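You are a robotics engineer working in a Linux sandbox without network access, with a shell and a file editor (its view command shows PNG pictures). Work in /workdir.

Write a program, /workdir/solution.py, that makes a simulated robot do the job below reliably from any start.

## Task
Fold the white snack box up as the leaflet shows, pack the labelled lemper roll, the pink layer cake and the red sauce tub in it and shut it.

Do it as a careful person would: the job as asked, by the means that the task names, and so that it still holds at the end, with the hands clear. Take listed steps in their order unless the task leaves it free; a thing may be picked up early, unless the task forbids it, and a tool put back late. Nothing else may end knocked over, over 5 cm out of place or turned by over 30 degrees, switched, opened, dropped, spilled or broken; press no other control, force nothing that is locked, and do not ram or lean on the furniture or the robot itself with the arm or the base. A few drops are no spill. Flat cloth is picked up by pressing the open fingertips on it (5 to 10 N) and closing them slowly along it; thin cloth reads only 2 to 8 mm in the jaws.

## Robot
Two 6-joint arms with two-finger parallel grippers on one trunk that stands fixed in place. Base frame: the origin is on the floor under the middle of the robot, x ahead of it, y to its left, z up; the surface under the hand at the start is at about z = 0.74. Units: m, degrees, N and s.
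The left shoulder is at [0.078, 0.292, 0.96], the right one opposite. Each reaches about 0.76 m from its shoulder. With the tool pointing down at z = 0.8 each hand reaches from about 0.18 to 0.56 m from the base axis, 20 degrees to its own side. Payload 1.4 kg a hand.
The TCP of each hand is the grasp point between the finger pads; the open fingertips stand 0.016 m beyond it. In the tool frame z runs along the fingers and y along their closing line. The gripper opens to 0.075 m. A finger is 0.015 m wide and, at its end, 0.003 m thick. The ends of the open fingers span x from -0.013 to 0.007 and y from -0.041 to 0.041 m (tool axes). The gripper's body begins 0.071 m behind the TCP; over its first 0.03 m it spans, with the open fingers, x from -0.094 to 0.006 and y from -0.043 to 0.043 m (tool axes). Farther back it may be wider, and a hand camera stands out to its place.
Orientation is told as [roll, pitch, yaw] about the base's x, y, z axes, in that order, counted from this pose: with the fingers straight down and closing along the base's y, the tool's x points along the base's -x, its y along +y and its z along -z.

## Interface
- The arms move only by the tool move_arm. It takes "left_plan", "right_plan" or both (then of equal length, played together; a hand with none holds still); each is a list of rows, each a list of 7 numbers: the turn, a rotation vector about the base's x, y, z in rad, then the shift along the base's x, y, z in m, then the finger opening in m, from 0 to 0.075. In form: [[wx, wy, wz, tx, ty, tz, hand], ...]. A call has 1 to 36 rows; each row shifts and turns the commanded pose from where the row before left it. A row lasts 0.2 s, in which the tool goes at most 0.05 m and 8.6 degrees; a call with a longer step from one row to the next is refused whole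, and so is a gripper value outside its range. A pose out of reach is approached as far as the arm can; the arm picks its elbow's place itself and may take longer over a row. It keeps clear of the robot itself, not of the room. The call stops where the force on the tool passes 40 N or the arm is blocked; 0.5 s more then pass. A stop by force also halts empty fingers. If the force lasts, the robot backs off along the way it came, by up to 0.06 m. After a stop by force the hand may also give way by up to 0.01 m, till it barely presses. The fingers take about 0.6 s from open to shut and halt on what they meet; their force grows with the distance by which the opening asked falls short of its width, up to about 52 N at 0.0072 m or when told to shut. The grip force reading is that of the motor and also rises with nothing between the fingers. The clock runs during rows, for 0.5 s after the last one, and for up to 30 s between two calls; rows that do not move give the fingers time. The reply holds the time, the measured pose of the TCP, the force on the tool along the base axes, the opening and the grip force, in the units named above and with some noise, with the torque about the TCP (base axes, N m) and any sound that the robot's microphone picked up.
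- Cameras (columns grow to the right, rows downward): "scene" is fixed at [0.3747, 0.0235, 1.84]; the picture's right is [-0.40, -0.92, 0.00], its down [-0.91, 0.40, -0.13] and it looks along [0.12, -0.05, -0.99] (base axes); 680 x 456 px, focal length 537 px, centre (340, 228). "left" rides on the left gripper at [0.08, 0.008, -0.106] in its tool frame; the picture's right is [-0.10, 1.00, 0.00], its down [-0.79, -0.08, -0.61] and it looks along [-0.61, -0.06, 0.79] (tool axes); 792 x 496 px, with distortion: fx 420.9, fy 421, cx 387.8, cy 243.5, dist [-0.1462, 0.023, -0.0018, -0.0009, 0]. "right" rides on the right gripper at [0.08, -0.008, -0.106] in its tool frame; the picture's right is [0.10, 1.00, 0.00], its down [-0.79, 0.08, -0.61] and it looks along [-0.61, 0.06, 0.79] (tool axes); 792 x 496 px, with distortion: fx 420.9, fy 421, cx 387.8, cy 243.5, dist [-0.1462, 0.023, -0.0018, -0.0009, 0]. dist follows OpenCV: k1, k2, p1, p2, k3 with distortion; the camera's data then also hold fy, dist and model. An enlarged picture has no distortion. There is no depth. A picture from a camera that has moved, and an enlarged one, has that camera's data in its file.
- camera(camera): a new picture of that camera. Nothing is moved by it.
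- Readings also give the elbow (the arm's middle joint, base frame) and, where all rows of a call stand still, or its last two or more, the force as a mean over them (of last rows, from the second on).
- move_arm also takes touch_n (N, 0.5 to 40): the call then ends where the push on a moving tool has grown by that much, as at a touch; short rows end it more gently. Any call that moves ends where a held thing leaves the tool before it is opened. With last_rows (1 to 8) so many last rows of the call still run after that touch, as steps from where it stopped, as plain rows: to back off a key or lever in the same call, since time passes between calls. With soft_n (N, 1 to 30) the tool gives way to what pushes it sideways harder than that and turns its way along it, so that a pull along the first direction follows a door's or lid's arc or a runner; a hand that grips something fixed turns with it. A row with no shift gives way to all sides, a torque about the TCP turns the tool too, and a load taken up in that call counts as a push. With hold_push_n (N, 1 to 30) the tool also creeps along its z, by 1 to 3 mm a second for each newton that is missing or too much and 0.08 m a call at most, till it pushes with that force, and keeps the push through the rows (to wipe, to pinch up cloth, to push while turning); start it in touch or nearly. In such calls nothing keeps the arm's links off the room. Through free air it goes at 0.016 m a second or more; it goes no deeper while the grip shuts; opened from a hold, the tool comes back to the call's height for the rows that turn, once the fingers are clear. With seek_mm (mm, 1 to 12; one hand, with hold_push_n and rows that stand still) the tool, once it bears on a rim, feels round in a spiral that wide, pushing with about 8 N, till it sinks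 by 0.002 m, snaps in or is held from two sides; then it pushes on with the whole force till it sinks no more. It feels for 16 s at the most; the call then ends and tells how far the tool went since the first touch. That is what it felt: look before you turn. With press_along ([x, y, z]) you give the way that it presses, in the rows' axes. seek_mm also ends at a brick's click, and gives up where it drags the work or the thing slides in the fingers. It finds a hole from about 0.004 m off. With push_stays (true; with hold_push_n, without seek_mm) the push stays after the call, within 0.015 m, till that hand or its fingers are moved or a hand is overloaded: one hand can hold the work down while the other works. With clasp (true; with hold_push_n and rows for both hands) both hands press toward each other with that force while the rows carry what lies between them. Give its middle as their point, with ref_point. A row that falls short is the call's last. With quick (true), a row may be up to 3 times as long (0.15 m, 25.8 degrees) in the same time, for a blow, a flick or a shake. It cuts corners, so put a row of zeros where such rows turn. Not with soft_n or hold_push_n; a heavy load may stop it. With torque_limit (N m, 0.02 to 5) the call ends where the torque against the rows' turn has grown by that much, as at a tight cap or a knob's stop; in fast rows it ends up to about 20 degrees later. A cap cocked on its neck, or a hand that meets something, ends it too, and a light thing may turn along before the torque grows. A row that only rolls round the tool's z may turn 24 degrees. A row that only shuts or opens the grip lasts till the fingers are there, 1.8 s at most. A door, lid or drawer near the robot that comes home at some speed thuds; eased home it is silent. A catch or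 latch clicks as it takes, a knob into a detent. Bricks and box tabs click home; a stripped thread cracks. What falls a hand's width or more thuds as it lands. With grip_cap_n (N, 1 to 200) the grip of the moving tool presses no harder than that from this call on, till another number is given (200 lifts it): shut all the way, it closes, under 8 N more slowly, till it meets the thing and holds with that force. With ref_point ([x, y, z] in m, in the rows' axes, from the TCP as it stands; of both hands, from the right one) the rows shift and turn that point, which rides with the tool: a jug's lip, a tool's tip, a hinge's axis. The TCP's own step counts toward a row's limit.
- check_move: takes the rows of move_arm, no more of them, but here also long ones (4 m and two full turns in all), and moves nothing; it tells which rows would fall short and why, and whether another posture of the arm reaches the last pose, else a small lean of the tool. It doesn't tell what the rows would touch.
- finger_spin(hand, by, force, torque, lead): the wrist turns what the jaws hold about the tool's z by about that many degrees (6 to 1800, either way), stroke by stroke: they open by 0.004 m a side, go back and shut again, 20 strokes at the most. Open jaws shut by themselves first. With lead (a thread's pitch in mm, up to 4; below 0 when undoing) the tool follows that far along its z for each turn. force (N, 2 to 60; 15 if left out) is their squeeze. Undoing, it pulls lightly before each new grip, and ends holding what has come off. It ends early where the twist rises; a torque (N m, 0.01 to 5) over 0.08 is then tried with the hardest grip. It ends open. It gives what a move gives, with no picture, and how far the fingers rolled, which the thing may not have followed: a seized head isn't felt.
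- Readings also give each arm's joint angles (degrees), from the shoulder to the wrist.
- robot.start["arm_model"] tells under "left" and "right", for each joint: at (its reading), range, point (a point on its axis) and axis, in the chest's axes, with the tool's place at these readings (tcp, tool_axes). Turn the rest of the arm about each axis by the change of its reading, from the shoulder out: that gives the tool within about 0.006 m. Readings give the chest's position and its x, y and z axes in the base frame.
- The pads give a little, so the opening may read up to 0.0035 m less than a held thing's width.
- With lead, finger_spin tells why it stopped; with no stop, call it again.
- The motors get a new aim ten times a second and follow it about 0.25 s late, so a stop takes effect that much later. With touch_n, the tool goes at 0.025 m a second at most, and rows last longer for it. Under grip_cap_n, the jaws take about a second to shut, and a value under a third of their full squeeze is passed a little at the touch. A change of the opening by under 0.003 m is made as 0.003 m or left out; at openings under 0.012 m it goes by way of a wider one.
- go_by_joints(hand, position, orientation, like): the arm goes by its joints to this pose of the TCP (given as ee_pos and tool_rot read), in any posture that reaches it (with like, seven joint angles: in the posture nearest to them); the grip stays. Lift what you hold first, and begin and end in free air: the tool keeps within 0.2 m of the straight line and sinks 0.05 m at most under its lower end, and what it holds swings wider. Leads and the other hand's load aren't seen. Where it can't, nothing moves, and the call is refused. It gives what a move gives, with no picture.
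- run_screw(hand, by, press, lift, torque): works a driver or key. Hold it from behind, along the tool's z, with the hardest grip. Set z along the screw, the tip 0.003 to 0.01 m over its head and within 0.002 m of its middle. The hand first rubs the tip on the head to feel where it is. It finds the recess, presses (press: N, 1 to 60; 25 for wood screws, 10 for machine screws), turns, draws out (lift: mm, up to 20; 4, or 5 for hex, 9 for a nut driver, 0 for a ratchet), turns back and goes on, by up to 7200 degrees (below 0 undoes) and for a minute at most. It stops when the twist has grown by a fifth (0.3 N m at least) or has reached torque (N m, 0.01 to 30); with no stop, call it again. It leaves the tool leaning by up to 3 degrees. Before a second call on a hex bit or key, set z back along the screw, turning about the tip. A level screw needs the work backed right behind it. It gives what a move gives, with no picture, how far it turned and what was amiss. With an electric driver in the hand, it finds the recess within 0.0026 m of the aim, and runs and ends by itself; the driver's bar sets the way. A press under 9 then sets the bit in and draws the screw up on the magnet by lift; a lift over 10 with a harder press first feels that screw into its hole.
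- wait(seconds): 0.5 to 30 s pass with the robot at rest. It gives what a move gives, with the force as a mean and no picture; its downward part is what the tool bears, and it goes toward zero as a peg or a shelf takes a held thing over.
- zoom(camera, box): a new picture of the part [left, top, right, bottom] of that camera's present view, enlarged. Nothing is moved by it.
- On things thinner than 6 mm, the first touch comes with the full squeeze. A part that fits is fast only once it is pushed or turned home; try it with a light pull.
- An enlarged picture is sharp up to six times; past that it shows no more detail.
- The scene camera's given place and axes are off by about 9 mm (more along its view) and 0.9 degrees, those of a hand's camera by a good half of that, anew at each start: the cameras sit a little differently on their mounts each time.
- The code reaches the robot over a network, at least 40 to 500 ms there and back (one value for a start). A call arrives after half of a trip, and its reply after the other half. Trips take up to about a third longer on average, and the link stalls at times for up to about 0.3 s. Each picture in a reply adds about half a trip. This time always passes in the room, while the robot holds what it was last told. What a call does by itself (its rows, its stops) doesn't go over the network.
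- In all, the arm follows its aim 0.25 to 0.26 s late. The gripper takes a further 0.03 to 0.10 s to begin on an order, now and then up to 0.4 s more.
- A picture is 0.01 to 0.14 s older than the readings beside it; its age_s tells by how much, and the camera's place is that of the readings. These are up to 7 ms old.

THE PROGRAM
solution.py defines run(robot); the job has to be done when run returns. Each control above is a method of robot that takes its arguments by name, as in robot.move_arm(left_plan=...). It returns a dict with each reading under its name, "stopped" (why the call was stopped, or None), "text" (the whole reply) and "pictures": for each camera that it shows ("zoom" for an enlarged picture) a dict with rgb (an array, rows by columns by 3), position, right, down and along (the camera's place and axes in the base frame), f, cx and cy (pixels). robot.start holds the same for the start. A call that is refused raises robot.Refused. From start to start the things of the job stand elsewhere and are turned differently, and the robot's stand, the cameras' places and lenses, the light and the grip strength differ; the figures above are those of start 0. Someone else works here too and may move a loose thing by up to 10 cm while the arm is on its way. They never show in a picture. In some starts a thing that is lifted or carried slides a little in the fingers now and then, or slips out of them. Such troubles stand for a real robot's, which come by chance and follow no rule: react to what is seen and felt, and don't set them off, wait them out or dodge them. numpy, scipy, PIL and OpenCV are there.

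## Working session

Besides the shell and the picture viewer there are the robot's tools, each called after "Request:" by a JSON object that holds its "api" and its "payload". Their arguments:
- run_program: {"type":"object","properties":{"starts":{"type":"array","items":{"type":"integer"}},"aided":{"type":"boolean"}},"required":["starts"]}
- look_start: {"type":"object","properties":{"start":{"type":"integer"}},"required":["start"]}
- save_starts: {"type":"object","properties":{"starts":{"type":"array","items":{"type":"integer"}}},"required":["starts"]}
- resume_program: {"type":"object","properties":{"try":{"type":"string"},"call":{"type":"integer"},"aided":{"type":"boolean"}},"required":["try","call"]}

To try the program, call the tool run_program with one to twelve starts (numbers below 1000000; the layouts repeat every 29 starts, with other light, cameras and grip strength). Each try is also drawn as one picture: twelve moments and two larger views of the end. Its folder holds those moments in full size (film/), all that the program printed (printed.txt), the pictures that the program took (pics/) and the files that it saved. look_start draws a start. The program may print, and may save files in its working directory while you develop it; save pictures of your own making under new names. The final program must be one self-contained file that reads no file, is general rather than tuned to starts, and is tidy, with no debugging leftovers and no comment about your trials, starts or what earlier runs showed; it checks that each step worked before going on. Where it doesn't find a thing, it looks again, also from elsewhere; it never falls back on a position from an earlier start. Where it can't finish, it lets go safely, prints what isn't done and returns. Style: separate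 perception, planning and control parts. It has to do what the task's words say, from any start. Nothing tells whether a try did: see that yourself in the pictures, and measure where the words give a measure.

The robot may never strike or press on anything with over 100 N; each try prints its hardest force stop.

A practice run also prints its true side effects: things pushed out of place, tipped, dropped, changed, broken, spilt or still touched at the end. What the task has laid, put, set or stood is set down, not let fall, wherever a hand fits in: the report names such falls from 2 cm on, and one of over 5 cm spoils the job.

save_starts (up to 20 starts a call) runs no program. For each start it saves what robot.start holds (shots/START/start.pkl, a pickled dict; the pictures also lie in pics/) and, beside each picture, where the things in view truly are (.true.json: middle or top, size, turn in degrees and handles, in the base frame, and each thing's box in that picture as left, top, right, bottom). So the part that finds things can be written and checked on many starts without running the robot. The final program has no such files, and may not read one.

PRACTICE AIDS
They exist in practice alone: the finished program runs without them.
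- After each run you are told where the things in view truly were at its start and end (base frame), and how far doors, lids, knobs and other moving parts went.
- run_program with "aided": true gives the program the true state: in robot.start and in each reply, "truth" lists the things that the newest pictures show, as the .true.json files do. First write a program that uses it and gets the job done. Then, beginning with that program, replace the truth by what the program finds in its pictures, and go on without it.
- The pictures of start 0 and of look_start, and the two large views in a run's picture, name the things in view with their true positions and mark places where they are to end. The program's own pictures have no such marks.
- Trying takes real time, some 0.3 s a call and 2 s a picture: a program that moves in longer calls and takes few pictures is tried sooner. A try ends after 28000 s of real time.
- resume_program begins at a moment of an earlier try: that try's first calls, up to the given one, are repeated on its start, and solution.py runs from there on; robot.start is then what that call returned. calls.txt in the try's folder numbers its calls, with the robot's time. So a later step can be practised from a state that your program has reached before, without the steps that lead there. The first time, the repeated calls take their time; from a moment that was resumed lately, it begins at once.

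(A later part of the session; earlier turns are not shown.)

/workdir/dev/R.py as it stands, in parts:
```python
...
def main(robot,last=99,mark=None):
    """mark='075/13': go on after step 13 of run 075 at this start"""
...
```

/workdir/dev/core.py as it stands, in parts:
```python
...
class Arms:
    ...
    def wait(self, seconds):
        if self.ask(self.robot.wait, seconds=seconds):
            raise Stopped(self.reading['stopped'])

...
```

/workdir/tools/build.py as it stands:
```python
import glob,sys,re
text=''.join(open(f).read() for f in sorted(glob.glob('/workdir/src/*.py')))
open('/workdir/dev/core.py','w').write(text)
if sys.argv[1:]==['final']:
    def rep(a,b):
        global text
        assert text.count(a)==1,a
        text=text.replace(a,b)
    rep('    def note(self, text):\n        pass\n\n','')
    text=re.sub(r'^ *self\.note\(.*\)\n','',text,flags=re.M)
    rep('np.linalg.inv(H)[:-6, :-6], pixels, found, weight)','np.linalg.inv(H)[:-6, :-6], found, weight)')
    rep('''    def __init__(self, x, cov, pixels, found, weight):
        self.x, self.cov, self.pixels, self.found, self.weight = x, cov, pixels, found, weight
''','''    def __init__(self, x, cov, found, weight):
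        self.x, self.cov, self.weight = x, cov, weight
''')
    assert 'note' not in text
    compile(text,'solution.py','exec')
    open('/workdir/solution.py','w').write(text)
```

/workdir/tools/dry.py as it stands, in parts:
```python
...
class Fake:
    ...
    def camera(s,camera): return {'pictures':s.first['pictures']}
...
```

```bash
cd /workdir && cat src/g_job.py
```

```text
# ----------------------------------------------------------------------------
# The job
# ----------------------------------------------------------------------------
class Job:
    def __init__(self, robot):
        self.estimate = Estimate()
        self.arms = Arms(robot, self.estimate)
        self.eyes = Eyes(robot, self.arms)
        self.tabletop, self.bench = self.eyes.tabletop, None
        self.loose, self.missed, self.holding = {}, [], set()
        self.homes = {hand: raised_aim(hand) if self.eyes.shadow(hand, rest_aim(hand)) > 0.3 else rest_aim(hand)
                      for hand in HANDS}

    @property
    def carton(self):
        return self.estimate.carton()

    def note(self, text):
        pass

    def persist(self, step, *args, tries=5):
        """Does a step; after a setback clears the hands and does it again."""
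        for attempt in range(1, tries):
            try:
                return step(*args)
            except Setback as setback:
                self.note('setback: %s' % setback)
                print('Trying again: %s.' % setback)
                self.clear_hands(keep_hold=attempt == 1)
        return step(*args)

    def give_up(self):
        """Lets go of everything, by the plainest means if need be."""
        try:
            self.clear_hands(keep_hold=False)
        except Setback:
            for hand in HANDS:
                self.arms.escape(hand, OPEN)

    # Moving the hands

    def obstacles(self, but=None, headroom=0.0):
        snacks = [snack.points(headroom) for name, snack in self.loose.items() if name != but]
        return np.vstack([carton_points(self.carton, ('base',)), self.tabletop.obstacles()] + snacks)

    def travel(self, hand, goal):
        arms, other = self.arms, OTHER[hand]
        obstacles = np.vstack([self.obstacles(),
                               piece_points(robot_pieces(other, arms.joints(other), arms.opening(other)))])
        arms.swing({hand: plan_travel(hand, arms.aim[hand], goal, obstacles)})
        arms.realign(hand)

    def retire(self, *hands, to=None):
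        for hand in hands:
            goal = to(hand) if to else self.homes[hand]
            if np.linalg.norm(self.arms.aim[hand].point - goal.point) > 0.005:
                self.travel(hand, goal)

    def let_up(self, *hands, back=0.03):
        aims = {hand: self.arms.aim[hand] for hand in hands}
        self.arms.follow({hand: [aim.relaxed(), aim.withdrawn(back)] for hand, aim in aims.items()}, pace=0.02)

    def press(self, hand, aims):
        """Pushes as hard as the aims ask, or as the robot's force limit allows."""
        try:
            self.arms.follow({hand: aims})
        except Stopped:
            self.arms.follow({hand: [aims[-1].relaxed()], OTHER[hand]: [self.arms.aim[OTHER[hand]]]})

    def take(self, hand, grip, opening, back, rise=0.0):
        """Comes in along the fingers and shuts them on card."""
        self.travel(hand, grip.but(opening=opening).withdrawn(back).shifted(rise * Z))
        if not self.holding:
            self.confirm_box()
        self.arms.follow({hand: [grip.relaxed().but(opening=opening)]}, pace=0.02)
        self.shut_on_card(hand, [grip.relaxed(), grip], 35)

    def shut_on_card(self, hand, aims, force=25):
        self.arms.follow({hand: aims}, grip_cap_n=force)
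        self.check_card(hand)

    def check_card(self, hand):
        if self.arms.opening(hand) < 0.0012:
            raise Setback('the %s hand does not have the card' % hand)

    def let_go(self, hand, opening=0.02, back=0.06, rise=0.015):
        aim = self.arms.aim[hand].relaxed()
        opened = aim.but(opening=opening)
        self.holding.discard(hand)
        self.arms.follow({hand: [aim] + [opened] * 3 + [opened.withdrawn(back).shifted(rise * Z)]}, pace=0.02)

    def clear_hands(self, keep_hold):
        """The hands stop pushing, open, draw back from where they truly are and go to rest."""
        kept = {hand for hand in self.holding if keep_hold and self.arms.opening(hand) > 0.0012}
        if self.holding and not kept and not any(map(self.carton.walled, HAND_AT)):
            self.estimate.expect_bend('front', 61, 5)
        for hand in sorted(set(HANDS) - kept, key=lambda hand: (hand in self.holding, hand)):
            now = self.arms.actual(hand).relaxed()
            if np.linalg.norm(now.point - self.homes[hand].point) > 0.03:
                now = now.but(opening=min(self.arms.opening(hand) + 0.014, OPEN))
                way = [now] * 4 + [aim for aim in (now.withdrawn(0.04), now.withdrawn(0.09))
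                                   if reach_margin(hand, [aim]) > 2]
                try:
                    self.arms.follow({hand: way}, pace=0.02)
                    self.retire(hand)
                except Setback:
                    self.arms.escape(hand, now.opening)
                    self.retire(hand)
        self.holding = kept

    # Finding things

    def views_from_elsewhere(self, *scene_views):
        """Ever more views of the table, for as long as they are asked for; hands that hold the box stay."""
        free = [hand for hand in HANDS if hand not in self.holding]
        for from_afar, from_near in ((None, rest_aim), (lookout_aim, lookout_aim)):
            self.retire(*free, to=from_afar)
            yield from (look() for look in scene_views)
            self.retire(*free, to=from_near)
            yield from (self.eyes.view(hand) for hand in free)

    def find_box(self, twists=range(-36, 37, 6), least=0.55):
        for view in self.views_from_elsewhere(lambda: self.eyes.view('scene')):
            if self.eyes.search_box(view, twists, least):
                return view
        raise Setback('the box is not to be seen')

    def look_at_box(self, shift=0.006, twist=2, least=0.4):
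        self.estimate.doubt_place(shift, twist)
        if self.carton.bends['back'] > 45:
            self.estimate.doubt_bends(LID_CREASES, 1)
        if not self.eyes.refine(self.eyes.box_view(), least=least):
            self.find_box(least=least)
        self.note('looked')

    def confirm_box(self):
        """Makes sure that the box, which no hand holds, has stayed in its place."""
        planned = self.carton
        self.estimate.doubt_place(0.003, 1)
        if not (self.eyes.refine(self.eyes.box_view(), least=0.42) and self.carton.near(planned, 0.007, 3)):
            raise Setback('the box is not where it was')

    def check_bend(self, crease, least, most, cameras):
        """Measures a crease with the first of the cameras that shows it."""
        for camera in cameras:
            view = self.eyes.box_view() if camera == 'scene' else self.eyes.view(camera)
            angle = self.eyes.measure_bend(view, crease, 0, most)
            self.note('measured %s %s' % (crease, angle))
            if angle is not None:
                if angle < least:
                    raise Setback('a panel has sprung back to %.0f degrees' % angle)
                return

    def find_snacks(self, snacks):
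        """Looks round each snack's last place, then all over the table."""
        def area(x, y, half):
            return lambda: self.eyes.close_up(vec(x, y, TABLE) + cuboid((-half, half), (-half, half), (0,)))

        areas = [area(*self.loose[snack.name].foot[:2], 0.13) for snack in snacks if snack.name in self.loose]
        best = {snack.name: (None, 0.3) for snack in snacks}
        for view in self.views_from_elsewhere(*areas, *(area(0.46, y, 0.25) for y in (0.22, -0.38, -0.05))):
            for snack in snacks:
                seen = self.eyes.spot(view, snack.at(TABLE * Z, 0))
                best[snack.name] = max(best[snack.name], seen, key=lambda pair: pair[1])
            if min(score for _, score in best.values()) > 0.5:
                break
        for name, (snack, _) in best.items():
            if snack is None:
                raise Setback('the %s is not to be seen' % name)
            self.loose[name] = snack
        self.note('snacks %s' % [float(round(score, 2)) for _, score in best.values()])

    def calibrate(self, count):
        """Each hand's camera looks at the flat blank, which shows where the hand truly is."""
        views = []
        for hand in HANDS:
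            for aim in plan_survey(hand, self.carton)[:count]:
                self.travel(hand, aim)
                view = self.eyes.view(hand)
                if self.estimate.mount_spread(hand) > 0.002:
                    self.estimate.learn_mount(view)
                views += [view] if self.eyes.refine(view, WIDE_SEARCH) else []
            self.retire(hand)
        return views

    def survey(self):
        first = [self.eyes.wrap(self.eyes.robot.start['pictures'][hand], hand) for hand in HANDS]
        for view in first:
            self.estimate.learn_mount(view)
        self.arms.swing({hand: [self.homes[hand]] for hand in HANDS})
        views = [self.eyes.scene, self.find_box(range(0, 360, 6))] + self.calibrate(3)
        self.retire(*HANDS, to=rest_aim)
        self.eyes.map_table(views + [self.eyes.view(hand) for hand in HANDS])
        side = 1 if cosd(self.carton.yaw) < 0 else -1
        self.bench = Bench(side, self.tabletop.overrun(Bench(side, 0).flat))
        self.find_snacks(SNACKS)

    # Moving the snacks

    def confirm_snack(self, hand, snack, tolerance):
        """Makes sure that a snack has stayed in its place, and gives it as the hand's camera sees it."""
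        seen, score = self.eyes.spot(self.eyes.view(hand), snack, in_place=True)
        twist = 0 if seen is None or snack.round else wrap(seen.yaw - snack.yaw, 180)
        self.note('seen %.2f' % score)
        if score < 0.3 or np.linalg.norm(seen.foot - snack.foot) > tolerance or abs(twist) > 25:
            raise Setback('the %s is not where it was' % snack.name)
        self.loose[snack.name] = snack.at(seen.foot, snack.yaw + twist)
        return self.loose[snack.name]

    def rake(self, snack, hand, aims):
        self.travel(hand, aims[0])
        shift = self.confirm_snack(hand, snack, 0.03).foot - snack.foot
        self.arms.follow({hand: [aim.shifted(shift) for aim in aims[1:]]}, pace=0.008)
        self.note('set down raked')
        self.retire(hand)
        self.find_snacks([snack])
        return self.loose[snack.name]

    def pick(self, snack, grip):
        """Comes down on a snack in steps, looking again before each, and gives it as it was gripped."""
        hand, arms = grip.hand, self.arms
        self.travel(hand, grip.approach(snack)[0])
        for step, tolerance in ((1, 0.03), (2, 0.015)):
            snack = self.confirm_snack(hand, snack, tolerance)
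            arms.follow({hand: [grip.approach(snack)[step]]})
        arms.settle(hand)
        arms.follow({hand: [grip.shut(snack)] * 10}, grip_cap_n=snack.squeeze)
        self.note('gripped')
        self.check_grip(snack, grip)
        return snack

    def has(self, snack, grip):
        """The fingers are as wide as the snack, and they feel it or the hand's camera sees it between them."""
        hand, arms = grip.hand, self.arms
        self.note('has force %.1f share %.2f' % (arms.grip_force(hand), self.eyes.colour_share(self.eyes.view(hand), grip.held(snack, arms.actual(hand)))))
        held = grip.held(snack, arms.actual(hand))
        return abs(arms.opening(hand) - grip.width(snack)) < 0.012 and (
            arms.grip_force(hand) > 0.8 or self.eyes.colour_share(self.eyes.view(hand), held) > 0.15)

    def check_grip(self, snack, grip):
        if not self.has(snack, grip):
            raise Setback('the %s is not in the fingers' % snack.name)

    def carry(self, grip, stations):
        """Fingers told to shut keep their grip under a lower cap, but don't squeeze anew as soft food gives."""
        snack = stations[0]
        self.arms.follow({grip.hand: [aim for _, aim in grip.carry(stations)]}, pace=0.015,
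                         in_order=lambda: self.has(snack, grip),
                         grip_cap_n=snack.squeeze * (1 if grip.by_ends(snack) else 0.5))

    def set_down(self, snack, grip):
        hand = grip.hand
        self.arms.follow({hand: [self.arms.aim[hand].but(force=-1.5 * Z)]})
        self.note('set down')
        self.let_go(hand, grip.width(snack) + 0.007, HOVER, 0)

    def put_back(self, grip, stations):
        """After a setback a snack that is still in the fingers goes back the way it came."""
        self.arms.wait(2)
        if self.has(stations[0], grip):
            way, now = grip.carry(stations), self.arms.actual(grip.hand).relaxed()
            reached = int(np.argmin([np.linalg.norm(aim.point - now.point) for _, aim in way]))
            self.arms.aim[grip.hand] = now.but(opening=way[0][1].opening)
            self.carry(grip, [snack for snack, _ in way[reached::-1]] + stations[:1])
            self.set_down(stations[0], grip)

    def move(self, grip, stations, halts, check=lambda: None):
        """Picks a snack and takes it through its stations; at those in `halts` the grip and more are checked."""
        self.missed.append(stations[0].foot)
        snack = self.pick(stations[0], grip)
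        stations = [snack] + stations[1:]
        try:
            for first, last in zip((0,) + halts, halts):
                self.carry(grip, stations[first:last + 1])
                self.check_grip(snack, grip)
                check()
            self.carry(grip, stations[halts[-1]:])
        except Setback:
            self.note('trouble')
            self.put_back(grip, stations)
            raise
        self.set_down(snack, grip)
        self.loose[snack.name] = stations[-1]
        self.missed.clear()

    def misses(self, snack):
        """How many moves have failed from the place where a snack stands; each rules out the grip that was tried."""
        return sum(np.linalg.norm(foot - snack.foot) < 0.02 for foot in self.missed)

    def plan_move(self, snack, planner):
        """A plan that keeps well above the other snacks, for the soft arm sags; failing that, one that clears them."""
        plans = (planner(self.obstacles(snack.name, headroom), self.misses(snack)) for headroom in (0.014, 0.006, 0))
        return next(filter(None, plans), None)

    def park(self, name):
        """Moves a snack that is in the way, or that could not be packed as it stands."""
        self.find_box()
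        self.find_snacks([self.loose[name]])
        snack, obstacles = self.loose[name], self.obstacles(but=name)
        swept = swept_points(self.carton, self.bench, self.tabletop)
        if crowding(snack.foot, swept, []) > 0.008 or not any(packing_grips(snack, obstacles)):
            self.move_aside(snack, swept)

    def move_aside(self, snack, swept):
        """Takes a snack to a free place; one that is hard to grip where it stands is first drawn nearer."""
        others = [other for other in self.loose.values() if other is not snack]
        for may_rake in (True, True, True, False):
            plan = self.plan_move(snack, partial(plan_parking, snack, others, swept, self.tabletop))
< truncated lines 311-474 >
....centre, eased.yaw, 0.012, 4)
        self.estimate.expect_bend('front', 68, 5)
        self.estimate.expect_bend('back', 67, 5)
        self.estimate.doubt_bends(['lid'], 2)
        self.retire(hand)
        self.look_at_box()
        self.check_bend('back', 40, 90, ('scene',) + HANDS)

    def take_box(self, side):
        """A hand takes the box, which no hand holds, and brings it to its place."""
        self.look_at_box()
        self.take(HAND_AT[side], box_hold(self.carton, side).relaxed(), 0.03, 0.055, 0.015)
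        self.arms.follow({HAND_AT[side]: plan_squaring(self.carton, side)}, pace=0.015)
        self.estimate.expect_place(WORK_PLACE.centre, WORK_PLACE.yaw, 0.006, 2)
        self.estimate.expect_bend('front', 89, 2)
        self.holding.add(HAND_AT[side])

    def fetch_box(self):
        """Brings the walled box back to its place from wherever it has got to."""
        side = -1 if self.carton.centre[1] > 0 else 1
        self.take_box(side)
        self.let_go(HAND_AT[side])
        self.retire(HAND_AT[side])
        self.look_at_box()

    def hold_box(self, side):
        """The hand of one side comes to hold the box, and the other hand is free."""
        hand = HAND_AT[side]
        if not self.holding:
            self.look_at_box()
            if self.carton.walled(side) and not self.carton.near(WORK_PLACE, 0.03, 9):
                self.fetch_box()
            self.take_box(side)
        elif hand not in self.holding:
            self.take(hand, box_hold(self.carton, side), 0.026, 0.055, 0.015)
            self.holding.add(hand)
        if OTHER[hand] in self.holding:
            self.let_go(OTHER[hand])
        self.look_at_box()

    def release_box(self):
        for hand in sorted(self.holding):
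            self.let_go(hand)
        self.retire(*HANDS)

    def work(self, hand, aims, **options):
        """One hand goes through its aims while the other holds the box against it."""
        holder = OTHER[hand]
        hold = self.arms.aim[holder]
        self.arms.follow({hand: aims + aims[-1:], holder: plan_bracing(hold, aims) + [hold]}, **options)
        self.check_card(holder)

    def fold_ear(self, ear, side):
        self.hold_box(-side)
        hand, carton = HAND_AT[side], self.carton
        if ear == 'front ear':
            aims = plan_front_ear(carton, side)
            self.travel(hand, aims[0].withdrawn(0.06))
        else:
            aims = plan_back_ear(carton, side)
            self.travel(hand, aims[0].shifted(0.05 * side * carton.axes[:, 0] + 0.01 * Z))
            self.estimate.expect_bend('back', 57, 5)
        self.work(hand, aims)
        self.estimate.expect_bend((ear, side), 93, 5)
        self.note(ear)
        self.check_bend((ear, side), 60, 125, (hand, 'scene') if ear == 'front ear' else ('scene', hand))

    def right_back_wall(self, side):
        self.hold_box(-side)
        hand, aims = HAND_AT[side], plan_righting(self.carton, side)
        self.travel(hand, aims[0])
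        self.arms.follow({hand: aims[1:]}, pace=0.015)
        self.estimate.expect_bend('back', 80, 3)
        self.eyes.measure_bend(self.eyes.box_view(), 'back', 60, 95)

    def lay_wall_over(self, side):
        """The holder tips the box about a line on its own side, so that a finger gets under the free edge."""
        hand, holder, arms, carton = HAND_AT[side], HAND_AT[-side], self.arms, self.carton
        pivot = 98 if carton.walled(-side) else 150
        aims, hold, out = plan_side_wall(carton, side), arms.aim[holder], side * carton.axes[:, 0]
        under = aims[0].relaxed()
        self.travel(hand, under.shifted(0.035 * out + 0.01 * Z))
        tipped = hold.relaxed().turned(carton.at(-pivot * side, 0), carton.axes[:, 1], -8 * side)
        arms.follow({holder: [hold.relaxed(), tipped]})
        self.note('tilted')
        arms.follow({hand: [under.shifted(0.03 * out), under]})
        arms.follow({hand: aims[:1], holder: [hold.relaxed(), hold]})
        self.work(hand, aims[1:])
        self.note('laid over lag %.0f' % (arms.lag(hand)[2] * 1e3))
        patch = flat_wall_patch(carton, side)
        if arms.lag(hand)[2] < -0.003 and self.eyes.shows_card(self.eyes.close_up(patch), patch):
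            raise Setback('the finger missed the edge of a side wall')

    def expect_side_wall(self, side, angle, spread):
        for crease in ('outer', 'rim', 'inner'):
            self.estimate.expect_bend((crease, side), angle, spread)

    def wall_is_curled(self, side):
        """Whether a side wall has been laid over and has sprung back; in doubt, the hand looks."""
        hand = HAND_AT[side]
        if self.carton.bends['rim', side] > 25:
            self.travel(hand, plan_regaining(self.carton, side)[0].withdrawn(0.06))
            if self.eyes.shows_card(self.eyes.view(hand), flat_wall_patch(self.carton, side)):
                self.expect_side_wall(side, 0, 1)
        return self.carton.bends['rim', side] > 25

    def tuck_wall(self, side):
        """Leaves a side wall doubled between the shut fingers."""
        hand, arms, aims = HAND_AT[side], self.arms, plan_tuck(self.carton, side)
        if self.wall_is_curled(side):
            self.work(hand, plan_regaining(self.carton, side))
            self.note('regained')
            aims = aims[2:]
        else:
            self.lay_wall_over(side)
        self.expect_side_wall(side, 50, 8)
        arms.follow({hand: aims})
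        self.note('tucked')
        if arms.opening(hand) > 0.045:
            raise Setback('a side wall has jammed between the fingers')
        for force in (25, 35, 50):
            arms.follow({hand: [arms.aim[hand].relaxed().but(opening=0.0)] * 3}, grip_cap_n=force)
            if arms.opening(hand) < 0.0115:
                break
        self.note('shut %d' % force)
        if arms.opening(hand) < 0.005:
            raise Setback('a side wall is not between the fingers')

    def roll_side_wall(self, side):
        self.hold_box(-side)
        hand, arms, carton, heard = HAND_AT[side], self.arms, self.carton, self.arms.clicks
        self.tuck_wall(side)
        arms.follow({hand: [side_hold(carton, side, 0.0, 0)]}, grip_cap_n=25)
        for _ in range(5):
            clicked = arms.clicks >= heard + 2
            self.press(hand, [side_hold(carton, side, 0.0, 16)] * 3)
            self.press(hand, [side_hold(carton, side, 0.013, press) for press in (16, 26, 26)])
            self.note('press')
            if clicked:
                break
        if arms.clicks == heard:
            raise Setback('the tabs of a side wall did not click home')
        arms.follow({hand: [side_hold(carton, side, 0.013, 8), side_hold(carton, side, 0.0, 8)]}, grip_cap_n=20)
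        self.expect_side_wall(side, 90, 1)
        for ear in ('front ear', 'back ear'):
            self.estimate.expect_bend((ear, side), 90, 1)
        for wall in ('front', 'back'):
            self.estimate.expect_bend(wall, 88, 2)
        self.holding.add(hand)
        self.note('clicks %d' % (arms.clicks - heard))

    def fold_flap(self, side):
        self.hold_box(-side)
        hand, aims = HAND_AT[side], plan_flap(self.carton, side)
        self.take(hand, aims[0].relaxed(), 0.06, 0.04)
        self.work(hand, aims[:4])
        self.note('flap turned')
        self.work(hand, aims[4:] + aims[-1:] * 5, pace=0.008)
        self.note('flap pushed')
        self.work(hand, [aims[-2].relaxed(), aims[-2].relaxed().shifted(0.02 * Z).withdrawn(0.06)])
        self.estimate.expect_bend('flap', 62, 2)

    def squeeze_wing(self, side, peak):
        """The wing has come round if the fingers shut on two layers of card."""
        hand = HAND_AT[side]
        push, squeeze, leave = plan_wing(self.carton, side, peak)
        self.travel(hand, push[0].withdrawn(0.04))
        self.work(hand, push)
        self.note('wing pushed')
        self.work(hand, squeeze, grip_cap_n=20)
        self.note('wing squeezed')
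        folded = self.arms.opening(hand) > 0.0048
        self.work(hand, leave)
        self.estimate.expect_bend(('wing', side), *((90, 3) if folded else (15, 12)))

    def wing_passes(self, side):
        """Whether the wing is bent far enough to go into the box; the hand on its side looks at it from above."""
        hand, wing = HAND_AT[side], ('wing', side)
        if self.carton.bends[wing] > 60:
            self.travel(hand, plan_wing(self.carton, side, 0)[2][-1])
            angle = self.eyes.measure_bend(self.eyes.view(hand), wing, 65, 110)
            self.note('measured %s %s' % (wing, angle))
        return self.carton.bends[wing] > WING_PASSES

    def fold_wing(self, side):
        self.hold_box(-side)
        if self.wing_passes(side):
            return
        for peak in (6.7, 7.5, 8.3):
            self.squeeze_wing(side, peak)
            if self.wing_passes(side):
                return
            self.look_at_box()
        raise Setback('a wing of the lid does not stay bent')

    def set_fork(self, side):
        """The fingers get astride the flap's crease, with the flap folded far enough to pass the front wall."""
        hand = HAND_AT[side]
        for lead in (0.7, 1.4, 0.0):
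            self.travel(hand, plan_fork_entry(self.carton, side, 0)[0].withdrawn(0.02))
            self.estimate.doubt_bends(['lid', 'flap'], 3)
            self.eyes.refine(self.eyes.view(hand), least=0.4)
            self.note('looked')
            aims = plan_fork_entry(self.carton, side, lead)
            self.work(hand, aims)
            self.note('entered lag %s' % (self.arms.lag(hand) @ self.carton.axes * 1e3).round())
            if np.linalg.norm(self.arms.lag(hand)) < 0.04:
                self.work(hand, [lid_fork(self.carton, side, self.carton.bends['lid'] + 4)])
                self.note('astride lag %s' % (self.arms.lag(hand) @ self.carton.axes * 1e3).round())
                if abs(self.arms.lag(hand)[2] + 0.004) < 0.016 and self.arms.opening(hand) < FORK + 0.004:
                    return
            self.work(hand, [self.arms.actual(hand).relaxed().but(opening=0.068), aims[0]])
        raise Setback('the flap did not go between the fingers')

    def lift_fork(self, hand, lid):
        """The fingers open and rise off the lid, which keeps about the angle `lid`."""
        now = self.arms.actual(hand).relaxed()
        opened = now.but(opening=OPEN)
        self.estimate.expect_bend('lid', lid, 8)
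        self.estimate.expect_bend('flap', 82, 4)
        self.arms.follow({hand: [now, opened.shifted(0.03 * Z), opened.shifted(0.1 * Z)]})
        self.note('lifted')

    def lower_lid(self, side):
        hand, arms, carton = HAND_AT[side], self.arms, self.carton
        angle = max(54, carton.bends['lid'] + 4)
        arms.follow({hand: [lid_fork(carton, side, t) for t in (6, 14, 26, 40, angle) if t > carton.bends['lid']]})
        self.note('lid %d lag %.0f' % (angle, arms.lag(hand)[2] * 1e3))
        if arms.lag(hand)[2] > 0.015:
            self.lift_fork(hand, 7)
            for wing in HAND_AT:
                self.estimate.expect_bend(('wing', wing), WING_PASSES - 3, 1)
            raise Setback('the lid does not go down')
        for _ in range(6):
            now = arms.actual(hand)
            spare = (now.point[2] - abs(now.axes[2, 1]) * FORK / 2 - TABLE) / MM - 77
            if spare < 3:
                break
            angle += np.clip(spare / 2, 2, 8)
            arms.follow({hand: [lid_fork(carton, side, angle)]})
            self.note('lid %d' % angle)

    def tuck_flap(self, side):
        """Leads the lid down till its wings and its flap are in the box."""
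        hand = HAND_AT[side]
        for wing in [wing for wing in (-side, side) if self.carton.bends['wing', wing] < WING_PASSES - 2]:
            self.fold_wing(wing)
        self.hold_box(-side)
        self.set_fork(side)
        self.let_go(OTHER[hand])
        self.retire(OTHER[hand])
        self.lower_lid(side)

    def press_lid(self, side):
        hand, arms, aims = HAND_AT[side], self.arms, plan_shutting(self.carton, side, 70)
        for crease in ('lid', 'flap'):
            self.estimate.expect_bend(crease, 90, 2)
        self.press(hand, aims)
        self.note('shutting lag %.0f' % (arms.lag(hand)[2] * 1e3))
        if arms.lag(hand)[2] > 0.01:
            self.lift_fork(hand, np.interp(arms.lag(hand)[2], (0.02, 0.05), (35, 8)))
            raise Setback('the lid does not go home')
        arms.wait(7)
        arms.follow({hand: [aims[-1].relaxed(), aims[-1].relaxed().shifted(0.08 * Z)]})
        self.retire(hand)

    def check_lid(self, side):
        hand = HAND_AT[side]
        self.look_at_box(0.012, 3)
        self.travel(hand, side_lookout(self.carton, side))
        angle = self.eyes.measure_by_outline(self.eyes.view(hand), 'lid', 30, 92)
        self.note('measured lid %s' % angle)
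        self.estimate.expect_bend('lid', angle, 4)
        self.retire(hand)
        if angle < 82:
            self.estimate.expect_bend('flap', 82, 4)
            raise Setback('the lid is not shut')

    def shut_lid(self, side):
        """A lid whose flap is in the box already is only pressed home."""
        if self.carton.bends['lid'] < 70:
            self.tuck_flap(side)
        else:
            self.look_at_box(0.012, 3)
            self.travel(HAND_AT[side], plan_shutting(self.carton, side, 70)[0].relaxed().shifted(0.05 * Z))
        self.press_lid(side)
        self.check_lid(side)


def job_steps(job):
    """The steps in the leaflet's order. The ears are folded first on the side whose wall is rolled in last."""
    def first():
        return -job.bench.side

    return ([('find the box and the snacks', job.survey), ('lay the blank out', job.lay_out),
             ('raise the front and back walls', job.raise_walls)]
            + [('fold a %s in' % ear, lambda ear=ear, sign=sign: job.fold_ear(ear, sign * first()))
               for sign in (1, -1) for ear in ('back ear', 'front ear')]
            + [('set the back wall upright', lambda: job.right_back_wall(-first())),
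               ('roll the first side wall in', lambda: job.roll_side_wall(-first())),
               ('roll the second side wall in', lambda: job.roll_side_wall(first())),
               ('let the box go', job.release_box)]
            + [('pack the %s' % snack.name, lambda snack=snack: job.pack(snack.name)) for snack in SNACKS]
            + [('bend the tuck flap', lambda: job.fold_flap(1)), ('bend the right wing', lambda: job.fold_wing(1)),
               ('bend the left wing', lambda: job.fold_wing(-1)), ('shut the lid', lambda: job.shut_lid(-1))])


def run(robot):
    job = Job(robot)
    steps = job_steps(job)
    for index, (_, step) in enumerate(steps):
        try:
            job.persist(step)
        except Exception as trouble:
            print('Gave up: %s. Not done: %s.' % (trouble, '; '.join(name for name, _ in steps[index:])))
            job.give_up()
            return
    print('The box is folded, packed and shut.')
```

```bash
cd /workdir && sed -n 303,400p src/g_job.py; cat dev/H.py | head -120
```

```text
        if crowding(snack.foot, swept, []) > 0.008 or not any(packing_grips(snack, obstacles)):
            self.move_aside(snack, swept)

    def move_aside(self, snack, swept):
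        """Takes a snack to a free place; one that is hard to grip where it stands is first drawn nearer."""
        others = [other for other in self.loose.values() if other is not snack]
        for may_rake in (True, True, True, False):
            plan = self.plan_move(snack, partial(plan_parking, snack, others, swept, self.tabletop))
            easy = plan and plan[0].sound(snack) and self.misses(snack) < 2
            raking = may_rake and not easy and plan_raking(snack, self.obstacles(but=snack.name))
            if not raking:
                break
            snack = self.rake(snack, *raking)
        if plan is None:
            raise Setback('the %s cannot be moved aside' % snack.name)
        self.move(*plan, halts=(2,))
        parked = self.loose[snack.name]
        self.find_snacks([parked])
        if np.linalg.norm(self.loose[snack.name].foot - parked.foot) > 0.04:
            raise Setback('the %s is not where it was put' % snack.name)

    def make_room(self):
        for snack in SNACKS:
            self.persist(self.park, snack.name)

    def lies_in_box(self, name):
        self.find_snacks([self.loose[name]])
        return (abs(self.carton.local(self.loose[name].foot))[:2] < (85, 55)).all()

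    def way_into_box(self, name):
        """The plan for packing a snack. Where there is none, the snack or the box is first put where there is."""
        for remedy in ('snack', 'box', 'snack', None):
            snack = self.loose[name]
            plan = self.plan_move(snack, partial(plan_packing, snack, self.carton))
            if plan:
                return plan
            if remedy == 'snack':
                self.move_aside(snack, np.vstack([carton_points(self.carton) + y * Y for y in (-0.04, 0, 0.04)]))
            elif remedy == 'box':
                self.fetch_box()
        raise Setback('there is no way to get the %s into the box' % name)

    def pack(self, name):
        for crease in LID_CREASES:
            self.estimate.expect_bend(crease, 0, 0.5)
        self.estimate.expect_bend('back', 89, 1)
        self.look_at_box()
        if not self.carton.near(WORK_PLACE, 0.03, 9):
            self.fetch_box()
        if not self.lies_in_box(name):
            self.move(*self.way_into_box(name), halts=(3, 4), check=self.confirm_box)
            self.retire(*HANDS)
            self.look_at_box()
            if not self.lies_in_box(name):
                raise Setback('the %s is not in the box' % name)
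        del self.loose[name]

    # Bringing the blank to the bench

    def bring_blank(self):
        for _ in range(8):
            self.find_box()
            self.note('blank')
            carton, goal = self.carton, self.bench.flat
            if carton.near(goal, 0.014, 4):
                return
            way = plan_slide_way(carton, carton.towards(goal, 1 / FOLLOWS), self.tabletop)
            strokes = plan_slide(way, self.tabletop)
            if strokes is None:
                way = plan_slide_way(carton, Carton(way[-1].centre, carton.yaw), self.tabletop)
                strokes = plan_drag(way, self.tabletop)
            for hand, aims in strokes.items():
                self.travel(hand, aims[0].withdrawn(0.03))
            self.confirm_box()
            self.arms.follow({hand: [aims[0].relaxed()] + aims for hand, aims in strokes.items()}, pace=0.015)
            self.note('slid')
            self.let_up(*strokes)
            end = carton.towards(way[max(map(len, strokes.values())) - 1], FOLLOWS)
            self.estimate.expect_place(end.centre, end.yaw, 0.02, 6)
        raise Setback('the blank does not follow the fingers')

    def lay_out(self):
        """Leaves the flat blank at its place on the bench, with room round it."""
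        self.make_room()
        if not self.carton.near(self.bench.flat, 0.014, 4):
            self.bring_blank()
            self.make_room()
        self.calibrate(5)
        self.look_at_box()

    # Folding

    def tip_base(self, hand, hold):
        """With the back wall held flat, the base is raised and let down again; gives the tilt that it keeps."""
        side, arms = self.bench.side, self.arms
        push = self.carton.axes[:, 1]
        self.estimate.flat = 'back'
        for squeeze in (9.5, 10.5, 11.5, 11.5):
"""harness for experiments on the simulator"""
import pickle,sys,time
from core import *
import core
from PIL import Image
np.set_printoptions(precision=1,suppress=True,linewidth=200)
exec(open('/workdir/dev/fit0.py').read())
SHORT={'front wall':'front','back wall':'back','lid':'lid','tuck flap':'flap'}
for w,s in (('right',1),('left',-1)):
    for a,b in (('front ear',)*2,('back ear',)*2,('outer wall','outer'),('wall top','rim'),('inner wall','inner'),('lid wing','wing')): SHORT[w+' '+a]=(b,s)
def tag(k): return k if isinstance(k,str) else ''.join(w[0] for w in k[0].split())+'+-'[k[1]<0]
class Spy:
    def __init__(s,robot,n=0,start=None,true=None,box=None):
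        s.r=robot; s.n=n; s.start=robot.start if start is None else start; s.true=true or {}; s.box=box; s.things={}; s.Refused=robot.Refused; s.log=[]; s.take(robot.start)
    def take(s,r):
        s.seen=set()
        for t in r.get('truth',()):
            if 'now' in t: s.true[SHORT[t['name'][16:]]]=t['now']; s.seen.add(SHORT[t['name'][16:]])
            elif t['name']=='white snack box': s.box=t
            else: s.things[t['name']]=t
    def __getattr__(s,name):
        def call(**k):
            s.n+=1; r=getattr(s.r,name)(**k); s.take(r)
            if 'left_ee_pos' in r:
                s.time=r['time_s']
                for l in r['text'].split('\n'):
                    if not l.startswith(('left_','right_','chest','time','stops so far','left joints','right joints')): print('  NOTE',s.n,l[:200])
            return r
        return call
    def angles(s,*keys): return ' '.join('%s=%.1f%s'%(tag(k),s.true[k],'' if k in s.seen else '?') for k in (keys or CREASES) if k in s.true and (keys or abs(s.true[k])>0.7))
    def place(s): return 'box %s yaw %s tilt %s'%((np.array(s.box['centre'])*1e3).round().astype(int),s.box['yaw'],s.box['tilt']) if s.box else ''
class Lab:
    def __init__(s,robot,mark=None):
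        if mark:
            m=pickle.load(open(f'/workdir/marks/{mark}.pkl','rb')); s.spy=Spy(robot,m['n'],m['start'],m['true'],m['box']); s.E=m['E']; vars(s.E).setdefault('flat','base'); s.extra=m['extra']
            s.J=Job(s.spy); s.A=s.J.arms; s.I=s.J.eyes; s.J.estimate=s.A.estimate=s.I.estimate=s.E; vars(s.A).update(m['A']); vars(s.J).update(m.get('J',{}))
        else:
            s.spy=Spy(robot); s.J=Job(s.spy); s.E=s.J.estimate; s.A=s.J.arms; s.I=s.J.eyes; s.extra={}
        s.k=0; s.keys=(); s.last={}; s.J.note=s.note
    def mark(s,name):
        pickle.dump(dict(n=s.spy.n,start=s.spy.start,true=s.spy.true,box=s.spy.box,E=s.E,extra=s.extra,J={k:v for k,v in vars(s.J).items() if k not in('robot','estimate','arms','eyes','note')},A={k:v for k,v in vars(s.A).items() if k not in('robot','estimate')}),open(f'/workdir/marks/{name}.pkl','wb')); print('MARK',name,s.spy.n)
    def show(s,text='',*keys,hands=HANDS):
        C=s.E.carton(); out=''
        for h in hands:
            a=s.A.actual(h); out+=' %s %s F%s'%(h[0],C.local(a.point),a.force@C.axes)
        print('#%d %s%s | %s'%(s.spy.n,text,out,s.spy.angles(*keys)))
    def note(s,text):
        ch=[k for k in CREASES if k in s.spy.true and abs(s.spy.true[k]-s.last.get(k,0))>0.6]; s.last.update({k:s.spy.true[k] for k in ch}); C=s.E.carton(); out=''
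        for h in HANDS:
            a=s.A.actual(h); p=C.local(a.point)
            if np.abs(p).max()<260: out+=' %s(%d,%d,%d)F(%.0f,%.0f,%.0f)o%.0f'%(h[0],*p.round(),*(a.force@C.axes),s.A.opening(h)*1e3)
        b=s.spy.box; e='' if not b else ' box d(%.0f,%.0f,%.0f)%s'%(*C.local(np.array(b['centre']))[:2],wrap(b['yaw']-C.yaw),' tilt%d'%b['tilt'] if b['tilt'] else '')
        print('#%d %s%s%s | %s'%(s.spy.n,text,out,e,s.spy.angles(*ch) if ch else ''))
    def cheat(s,spread=0.7):
        for k,v in s.spy.true.items(): s.E.expect_bend(k,v,spread)
    def keep(s,view,fit=None):
        s.k+=1; Image.fromarray(draw_fit(view,fit,s.E.robot_cover(view))).save('fit%02d.png'%s.k)
    def report(s):
        C=s.E.carton(); print('   est',(C.centre[:2]*1e3),round(C.yaw,1),s.spy.place(),'|',' '.join('%s=%.1f'%(tag(k),v) for k,v in C.bends.items() if abs(v)>0.7))
    def expect(s,C):
        s.E.flat=C.flat; s.E.expect_place(C.centre,C.yaw,0.01,2)
        for k,v in C.bends.items(): s.E.expect_bend(k,v,2)
        return C
    def sync(s,C=None):
        """true bends, place by the camera"""
        s.I.view('scene'); s.cheat(); 
        if s.spy.box: s.E.expect_place(np.array(s.spy.box['centre']),s.spy.box['yaw'],0.01,2)
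        v=s.I.close_up(carton_points(s.E.carton())); s.cheat(); f=s.I.refine(v,least=0.3); s.keep(v,f); print('   fit',f and round(f.score,2),end=''); s.report(); return s.E.carton()

def frame(C,head,lean,roll):
    d=lambda a:C.axes@vec(cosd(a),sind(a),0)
    z=pointing(d(head),lean); R=turn(np.cross(-Z,z)/max(np.linalg.norm(np.cross(-Z,z)),1e-9),lean)
    return tool_frame(z,x=R@d(roll))
```

```bash
cd /workdir && cat src/e_control.py src/f_senses.py; grep -n "robot.start\|arm_model" src/*.py
```

```text
# ----------------------------------------------------------------------------
# Control
# ----------------------------------------------------------------------------
class Stopped(Setback):
    """The robot ended a move early."""


class Arms:
    """Moves the soft arms: a force is made by commanding a pose beyond the one that the hand is to have."""

    def __init__(self, robot, estimate):
        self.robot, self.estimate, self.reading = robot, estimate, robot.start
        self.command, self.aim, self.clicks = {}, {}, 0
        self.adrift = set(HANDS)
        for hand in HANDS:
            self.anchor(hand, self.reading[hand + '_opening'])

    def joints(self, hand):
        return inverse(hand, np.array(self.reading[hand + '_ee_pos']), from_rpy(self.reading[hand + '_tool_rot']))

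    def opening(self, hand):
        return self.reading[hand + '_opening']

    def grip_force(self, hand):
        return self.reading[hand + '_grip_force']

    def anchor(self, hand, opening):
        """Takes the pose of a hand that touches nothing as its command."""
        q = self.joints(hand)
        self.command[hand] = q
        self.aim[hand] = aim_of(hand, q + self.estimate.joint_error(hand, q), opening)

    def spring_torques(self, hand):
        return JOINT_STIFFNESS * (self.command[hand] - self.joints(hand))

    def actual(self, hand):
        """The present aim with the place, axes and force that the hand truly has."""
        q, aim, torques = self.joints(hand), self.aim[hand], self.spring_torques(hand)
        p, R, joints, axes = arm_links(hand, q + self.estimate.joint_error(hand, q) - JOINT_GIVE * torques)
        point = p + R @ aim.offset
        trust = vec(1, 1, 1, 4, 4, 4)
        force = np.linalg.lstsq(np.cross(axes, point - joints) * trust[:, None], torques * trust, rcond=None)[0]
        return aim.but(point=point, axes=R, force=force)

    def lag(self, hand):
        """Where the hand truly is, as seen from its aim."""
        return self.actual(hand).point - self.aim[hand].point

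    def command_for(self, hand, aim):
        """The joint angles to ask for; an aim just beyond the arm's range is approached as far as may be."""
        close = []
        for near in drawn_in(hand, aim):
            q = near.joints(hand)
            if q is not None:
                q = near.command(hand, q) - self.estimate.joint_error(hand, q)
            if joint_margin(q) > 0:
                return q
            close += [q] if joint_margin(q) > -6 else []
        if not close:
            raise Setback('a pose is out of reach of the %s hand' % hand)
        return np.clip(close[0], JOINT_RANGE[:, 0] + 0.005, JOINT_RANGE[:, 1] - 0.005)

    def follow(self, paths, pace=0.012, **options):
        """Leads hands through their lists of aims in step, by at most `pace` metres of command a row."""
        count = max(len(path) for path in paths.values())
        stations = {hand: [self.aim[hand]] + path + path[-1:] * (count - len(path)) for hand, path in paths.items()}
        steps = {hand: [] for hand in paths}
        for i in range(count):
            ends = {hand: (steps[hand][-1][1] if steps[hand] else self.command[hand],
                           self.command_for(hand, stations[hand][i + 1])) for hand in paths}
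            rows = max(self.rows_between(hand, *ends[hand], pace) for hand in paths)
            for hand in paths:
                a, b = stations[hand][i:i + 2]
                slack = ends[hand][0] - self.command_for(hand, a)
                for share in np.linspace(0, 1, rows + 1)[1:]:
                    aim = a.towards(b, share)
                    steps[hand].append((aim, self.command_for(hand, aim) + slack * (1 - share)))
        self.play(steps, **options)

    def swing(self, paths, pace=0.04):
        """Takes hands through their lists of aims in free air, straight by the joints."""
        count = max(len(path) for path in paths.values())
        steps = {hand: [(self.aim[hand], self.command[hand])] for hand in paths}
        for i in range(count):
            aims = {hand: path[min(i, len(path) - 1)] for hand, path in paths.items()}
            ends = {hand: (steps[hand][-1][1], self.command_for(hand, aims[hand])) for hand in paths}
            rows = max(self.rows_between(hand, *ends[hand], pace) for hand in paths)
            for hand, (a, b) in ends.items():
                steps[hand] += [(aims[hand], a + (b - a) * share) for share in np.linspace(0, 1, rows + 1)[1:]]
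        self.play({hand: way[1:] for hand, way in steps.items()})

    @staticmethod
    def rows_between(hand, a, b, pace):
        poses = [forward(hand, a + (b - a) * share) for share in np.linspace(0, 1, 7)]
        shift = max(np.linalg.norm(v[0] - u[0]) for u, v in zip(poses, poses[1:]))
        twist = max(np.linalg.norm(log_rot(v[1] @ u[1].T)) for u, v in zip(poses, poses[1:]))
        return int(np.ceil(6 * max(shift / pace, np.degrees(twist) / min(7.0, 500 * pace), 0.01)))

    def play(self, steps, in_order=lambda: True, **options):
        """Sends lists of (aim, commanded joints) to the robot, a row each. Where something leaves the fingers, they go
        on if all is still `in_order`."""
        done, lapses = 0, 0
        while done < max(map(len, steps.values())):
            idle = {hand: [(self.aim[hand], self.command[hand])] * max(map(len, steps.values())) for hand in HANDS}
            ways = {hand: way[done:done + 36] for hand, way in steps.items()}
            plans = {hand + '_plan': self.rows(hand, way) for hand, way in ways.items()}
            stop = self.ask(self.robot.move_arm, **plans, **options)
            self.aim.update({hand: way[-1][0] for hand, way in ways.items()})
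            if stop:
                if 'left the tool' not in stop or lapses > 5 or not in_order():
                    raise Stopped(stop)
                row = done + int(re.search(r'row (\d+)', stop).group(1)) - 1
                steps, done, lapses = self.rejoined({**idle, **steps}, row), 0, lapses + 1
                continue
            self.command.update({hand: way[-1][1] for hand, way in ways.items()})
            if 'out of reach' in self.reading['text']:
                self.adrift.update(steps)
                raise Setback('a pose was out of reach')
            done += 36

    def rows(self, hand, way):
        poses = [forward(hand, q) for q in [self.command[hand]] + [q for _, q in way]]
        return [[float(v) for v in (*log_rot(b[1] @ a[1].T), *(b[0] - a[0]), aim.opening)]
                for a, b, (aim, _) in zip(poses, poses[1:], way)]

    def ask(self, control, **arguments):
        """Makes a call and tells why it was stopped, if it was. A stop makes both measured poses the commands."""
        try:
            self.reading = control(**arguments)
        except self.robot.Refused as refusal:
            raise Setback('the robot refused a move (%s)' % refusal)
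        self.clicks += self.reading['text'].count('click')
        if self.reading['stopped']:
            self.command, self.adrift = {hand: self.joints(hand) for hand in HANDS}, set(HANDS)
        return self.reading['stopped']

    def wait(self, seconds):
        if self.ask(self.robot.wait, seconds=seconds):
            raise Stopped(self.reading['stopped'])

    def settle(self, hand):
        """Friction leaves a free hand short of its aim; asking for as much more brings it there."""
        q, aim = self.joints(hand), self.aim[hand]
        position, axes = forward(hand, q + self.estimate.joint_error(hand, q))
        self.follow({hand: [aim.shifted(np.clip(aim.point - position - axes @ aim.offset, -0.005, 0.005))]})

    def escape(self, hand, opening):
        """Opens the fingers and lifts the hand straight up, wherever it is."""
        rows = [[0, 0, 0, 0, 0, rise, opening] for rise in [0] * 3 + [0.02] * 6]
        self.ask(self.robot.move_arm, **{hand + '_plan': rows})
        self.anchor(hand, opening)
        self.adrift.add(hand)

    def rejoined(self, steps, row):
        """The steps from a row on, after rows that lead there from the present commands."""
        count = max(self.rows_between(hand, self.command[hand], way[row][1], 0.02) for hand, way in steps.items())
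        return {hand: [(way[row][0], self.command[hand] + (way[row][1] - self.command[hand]) * k / count)
                       for k in range(1, count)] + way[row:] for hand, way in steps.items()}

    def realign(self, hand):
        """A stop leaves the robot's command known only roughly; a move to an absolute pose in free air mends that."""
        if hand in self.adrift or np.linalg.norm(self.lag(hand)) > 0.025:
            position, axes = forward(hand, self.command[hand])
            if self.ask(self.robot.go_by_joints, hand=hand, position=position.tolist(),
                        orientation=to_rpy(axes).tolist(),
                        like=self.reading[hand + '_joint angles']):
                raise Stopped(self.reading['stopped'])
            self.adrift.discard(hand)


# ----------------------------------------------------------------------------
# Looking
# ----------------------------------------------------------------------------
NEAR_SEARCH = WIDE_SEARCH[1:]
FINE_SEARCH = ((8, (4, 3, 2)), WIDE_SEARCH[-1])


class Eyes:
    """Takes pictures and feeds them to the estimate."""

    def __init__(self, robot, arms):
        self.robot, self.arms, self.estimate = robot, arms, arms.estimate
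        self.scene = self.wrap(robot.start['pictures']['scene'], 'scene')
        self.white, self.tabletop = {}, Tabletop()

    def wrap(self, picture, camera):
        view = View(picture, camera, {h: self.arms.joints(h) for h in HANDS}, {h: self.arms.opening(h) for h in HANDS})
        self.estimate.aim_view(view)
        return view

    def view(self, camera):
        return self.wrap(self.robot.camera(camera=camera)['pictures'][camera], camera)

    def close_up(self, points):
        """An enlarged picture from the scene camera that takes in the points."""
        self.estimate.aim_view(self.scene)
        pixels, size = self.scene.project(points)[0], self.scene.size
        half = size * np.clip(((np.ptp(pixels, axis=0) + 24) / size).max(), 0.17, 1.0) / 2
        middle = np.clip((pixels.min(0) + pixels.max(0)) / 2, half, size - half)
        box = [int(v) for v in (*(middle - half), *(middle + half))]
        return self.wrap(self.robot.zoom(camera='scene', box=box)['pictures']['zoom'], 'scene')

    def shadow(self, hand, aim):
        """The share of the work's area that an arm at an aim hides from the scene camera."""
        area = self.scene.cover([WORK_PLACE.centre + cuboid((-0.16, 0.22), (-0.26, 0.26), (0,))])
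        return self.scene.cover(robot_pieces(hand, aim.joints(hand), aim.opening), 5)[area].mean()

    def box_view(self):
        return self.close_up(carton_points(self.estimate.carton()))

    def refine(self, view, search=NEAR_SEARCH, least=0.55):
        hidden = self.estimate.robot_cover(view)
        fit = self.estimate.fit_carton(view, hidden, self.estimate.x, search)
        if fit is None or fit.score < least:
            return None
        self.estimate.accept(fit)
        if view.camera not in self.white and fit.weight.sum() > 40:
            self.white[view.camera] = card_colour(view, hidden, self.estimate.carton())
        return fit

    def search_box(self, view, twists, least=0.55):
        """Looks for the box all over a view, turned by any of the twists. What is found from afar counts only if an
        enlarged picture bears it out."""
        found = find_carton(view, self.estimate.robot_cover(view), self.estimate.carton(), twists, self.tabletop)
        if found is None:
            return False
        known, afar = (self.estimate.x.copy(), self.estimate.cov.copy()), view.camera == 'scene'
        self.estimate.expect_place(found.centre, found.yaw, 0.02, 4)
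        if self.refine(view, FINE_SEARCH if afar else WIDE_SEARCH, least):
            if self.refine(self.box_view(), least=0.35 if afar else least) or not afar:
                return True
        self.estimate.x, self.estimate.cov = known
        return False

    def measure_bend(self, view, crease, low, high):
        """Finds a crease's angle within a range; None where the view doesn't show it."""
        angles = np.arange(low, high + 0.1, 1.0)
        evidence = self.estimate.scan_bend(view, self.estimate.robot_cover(view), crease, angles)
        if evidence.max() < 5.5:
            return None
        self.estimate.expect_bend(crease, angles[evidence.argmax()], 3)
        self.refine(view, least=0.45)
        return self.estimate.carton().bends[crease]

    def measure_by_outline(self, view, crease, low, high):
        """Finds a crease's angle within a range from the carton's outline against the table."""
        angles = np.arange(high, low - 0.1, -2.0)
        hidden = self.estimate.robot_cover(view)
        return angles[self.estimate.scan_outline(view, self.tints(view), hidden, crease, angles).argmax()]

    def shows_card(self, view, corners):
        """Whether mostly card is seen within a patch of the table."""
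        patch = view.cover([corners]) & ~self.estimate.robot_cover(view)
        return self.tints(view)['pale'][patch].sum() > 0.6 * patch.sum() + 50

    def tints(self, view):
        return tint_masks(view, self.white.get(view.camera, np.percentile(view.rgb, 92, axis=(0, 1))))

    def map_table(self, views):
        for view in views:
            hidden = self.estimate.robot_cover(view)
            self.tabletop.add(view, self.tints(view), hidden)
        self.tabletop.conclude(self.estimate.carton())

    def colour_share(self, view, snack):
        """The share of a snack's outline that a view shows in the snack's own colour."""
        inside = view.cover([snack.placed(snack.body)]) & ~self.estimate.robot_cover(view)
        return self.tints(view)[snack.colour][inside].sum() / (inside.sum() + 1)

    def spot(self, view, snack, in_place=False):
        """A snack as a view shows it, and how well it fits."""
        hidden = self.estimate.robot_cover(view)
        card = view.cover(self.estimate.carton().pieces(), 2)
        return find_snack(view, self.tints(view), hidden, card, snack, self.tabletop, in_place)
src/e_control.py:14:        self.robot, self.estimate, self.reading = robot, estimate, robot.start
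src/f_senses.py:15:        self.scene = self.wrap(robot.start['pictures']['scene'], 'scene')
src/g_job.py:189:        first = [self.eyes.wrap(self.eyes.robot.start['pictures'][hand], hand) for hand in HANDS]
```

```bash
cd /workdir && python3 tools/build.py && cat > solution.py <<'EOF'
import sys,os; sys.path.insert(0,'/workdir/dev')
from R import *
class Fresh:
    def __init__(s,robot):
        s.r=robot; s.Refused=robot.Refused
        s.start=dict(robot.wait(seconds=0.5)); s.start['pictures']={}; truth=[]
        for c in ('left','right','scene'):
            r=robot.camera(camera=c); s.start['pictures'][c]=r['pictures'][c]; truth+=r.get('truth',[])
        s.start['truth']=truth
    def __getattr__(s,n): return getattr(s.r,n)
def run(robot): main(Fresh(robot),last=1)
EOF
cp solution.py /tmp/stub_fresh.py
```

```text
(no output)
```

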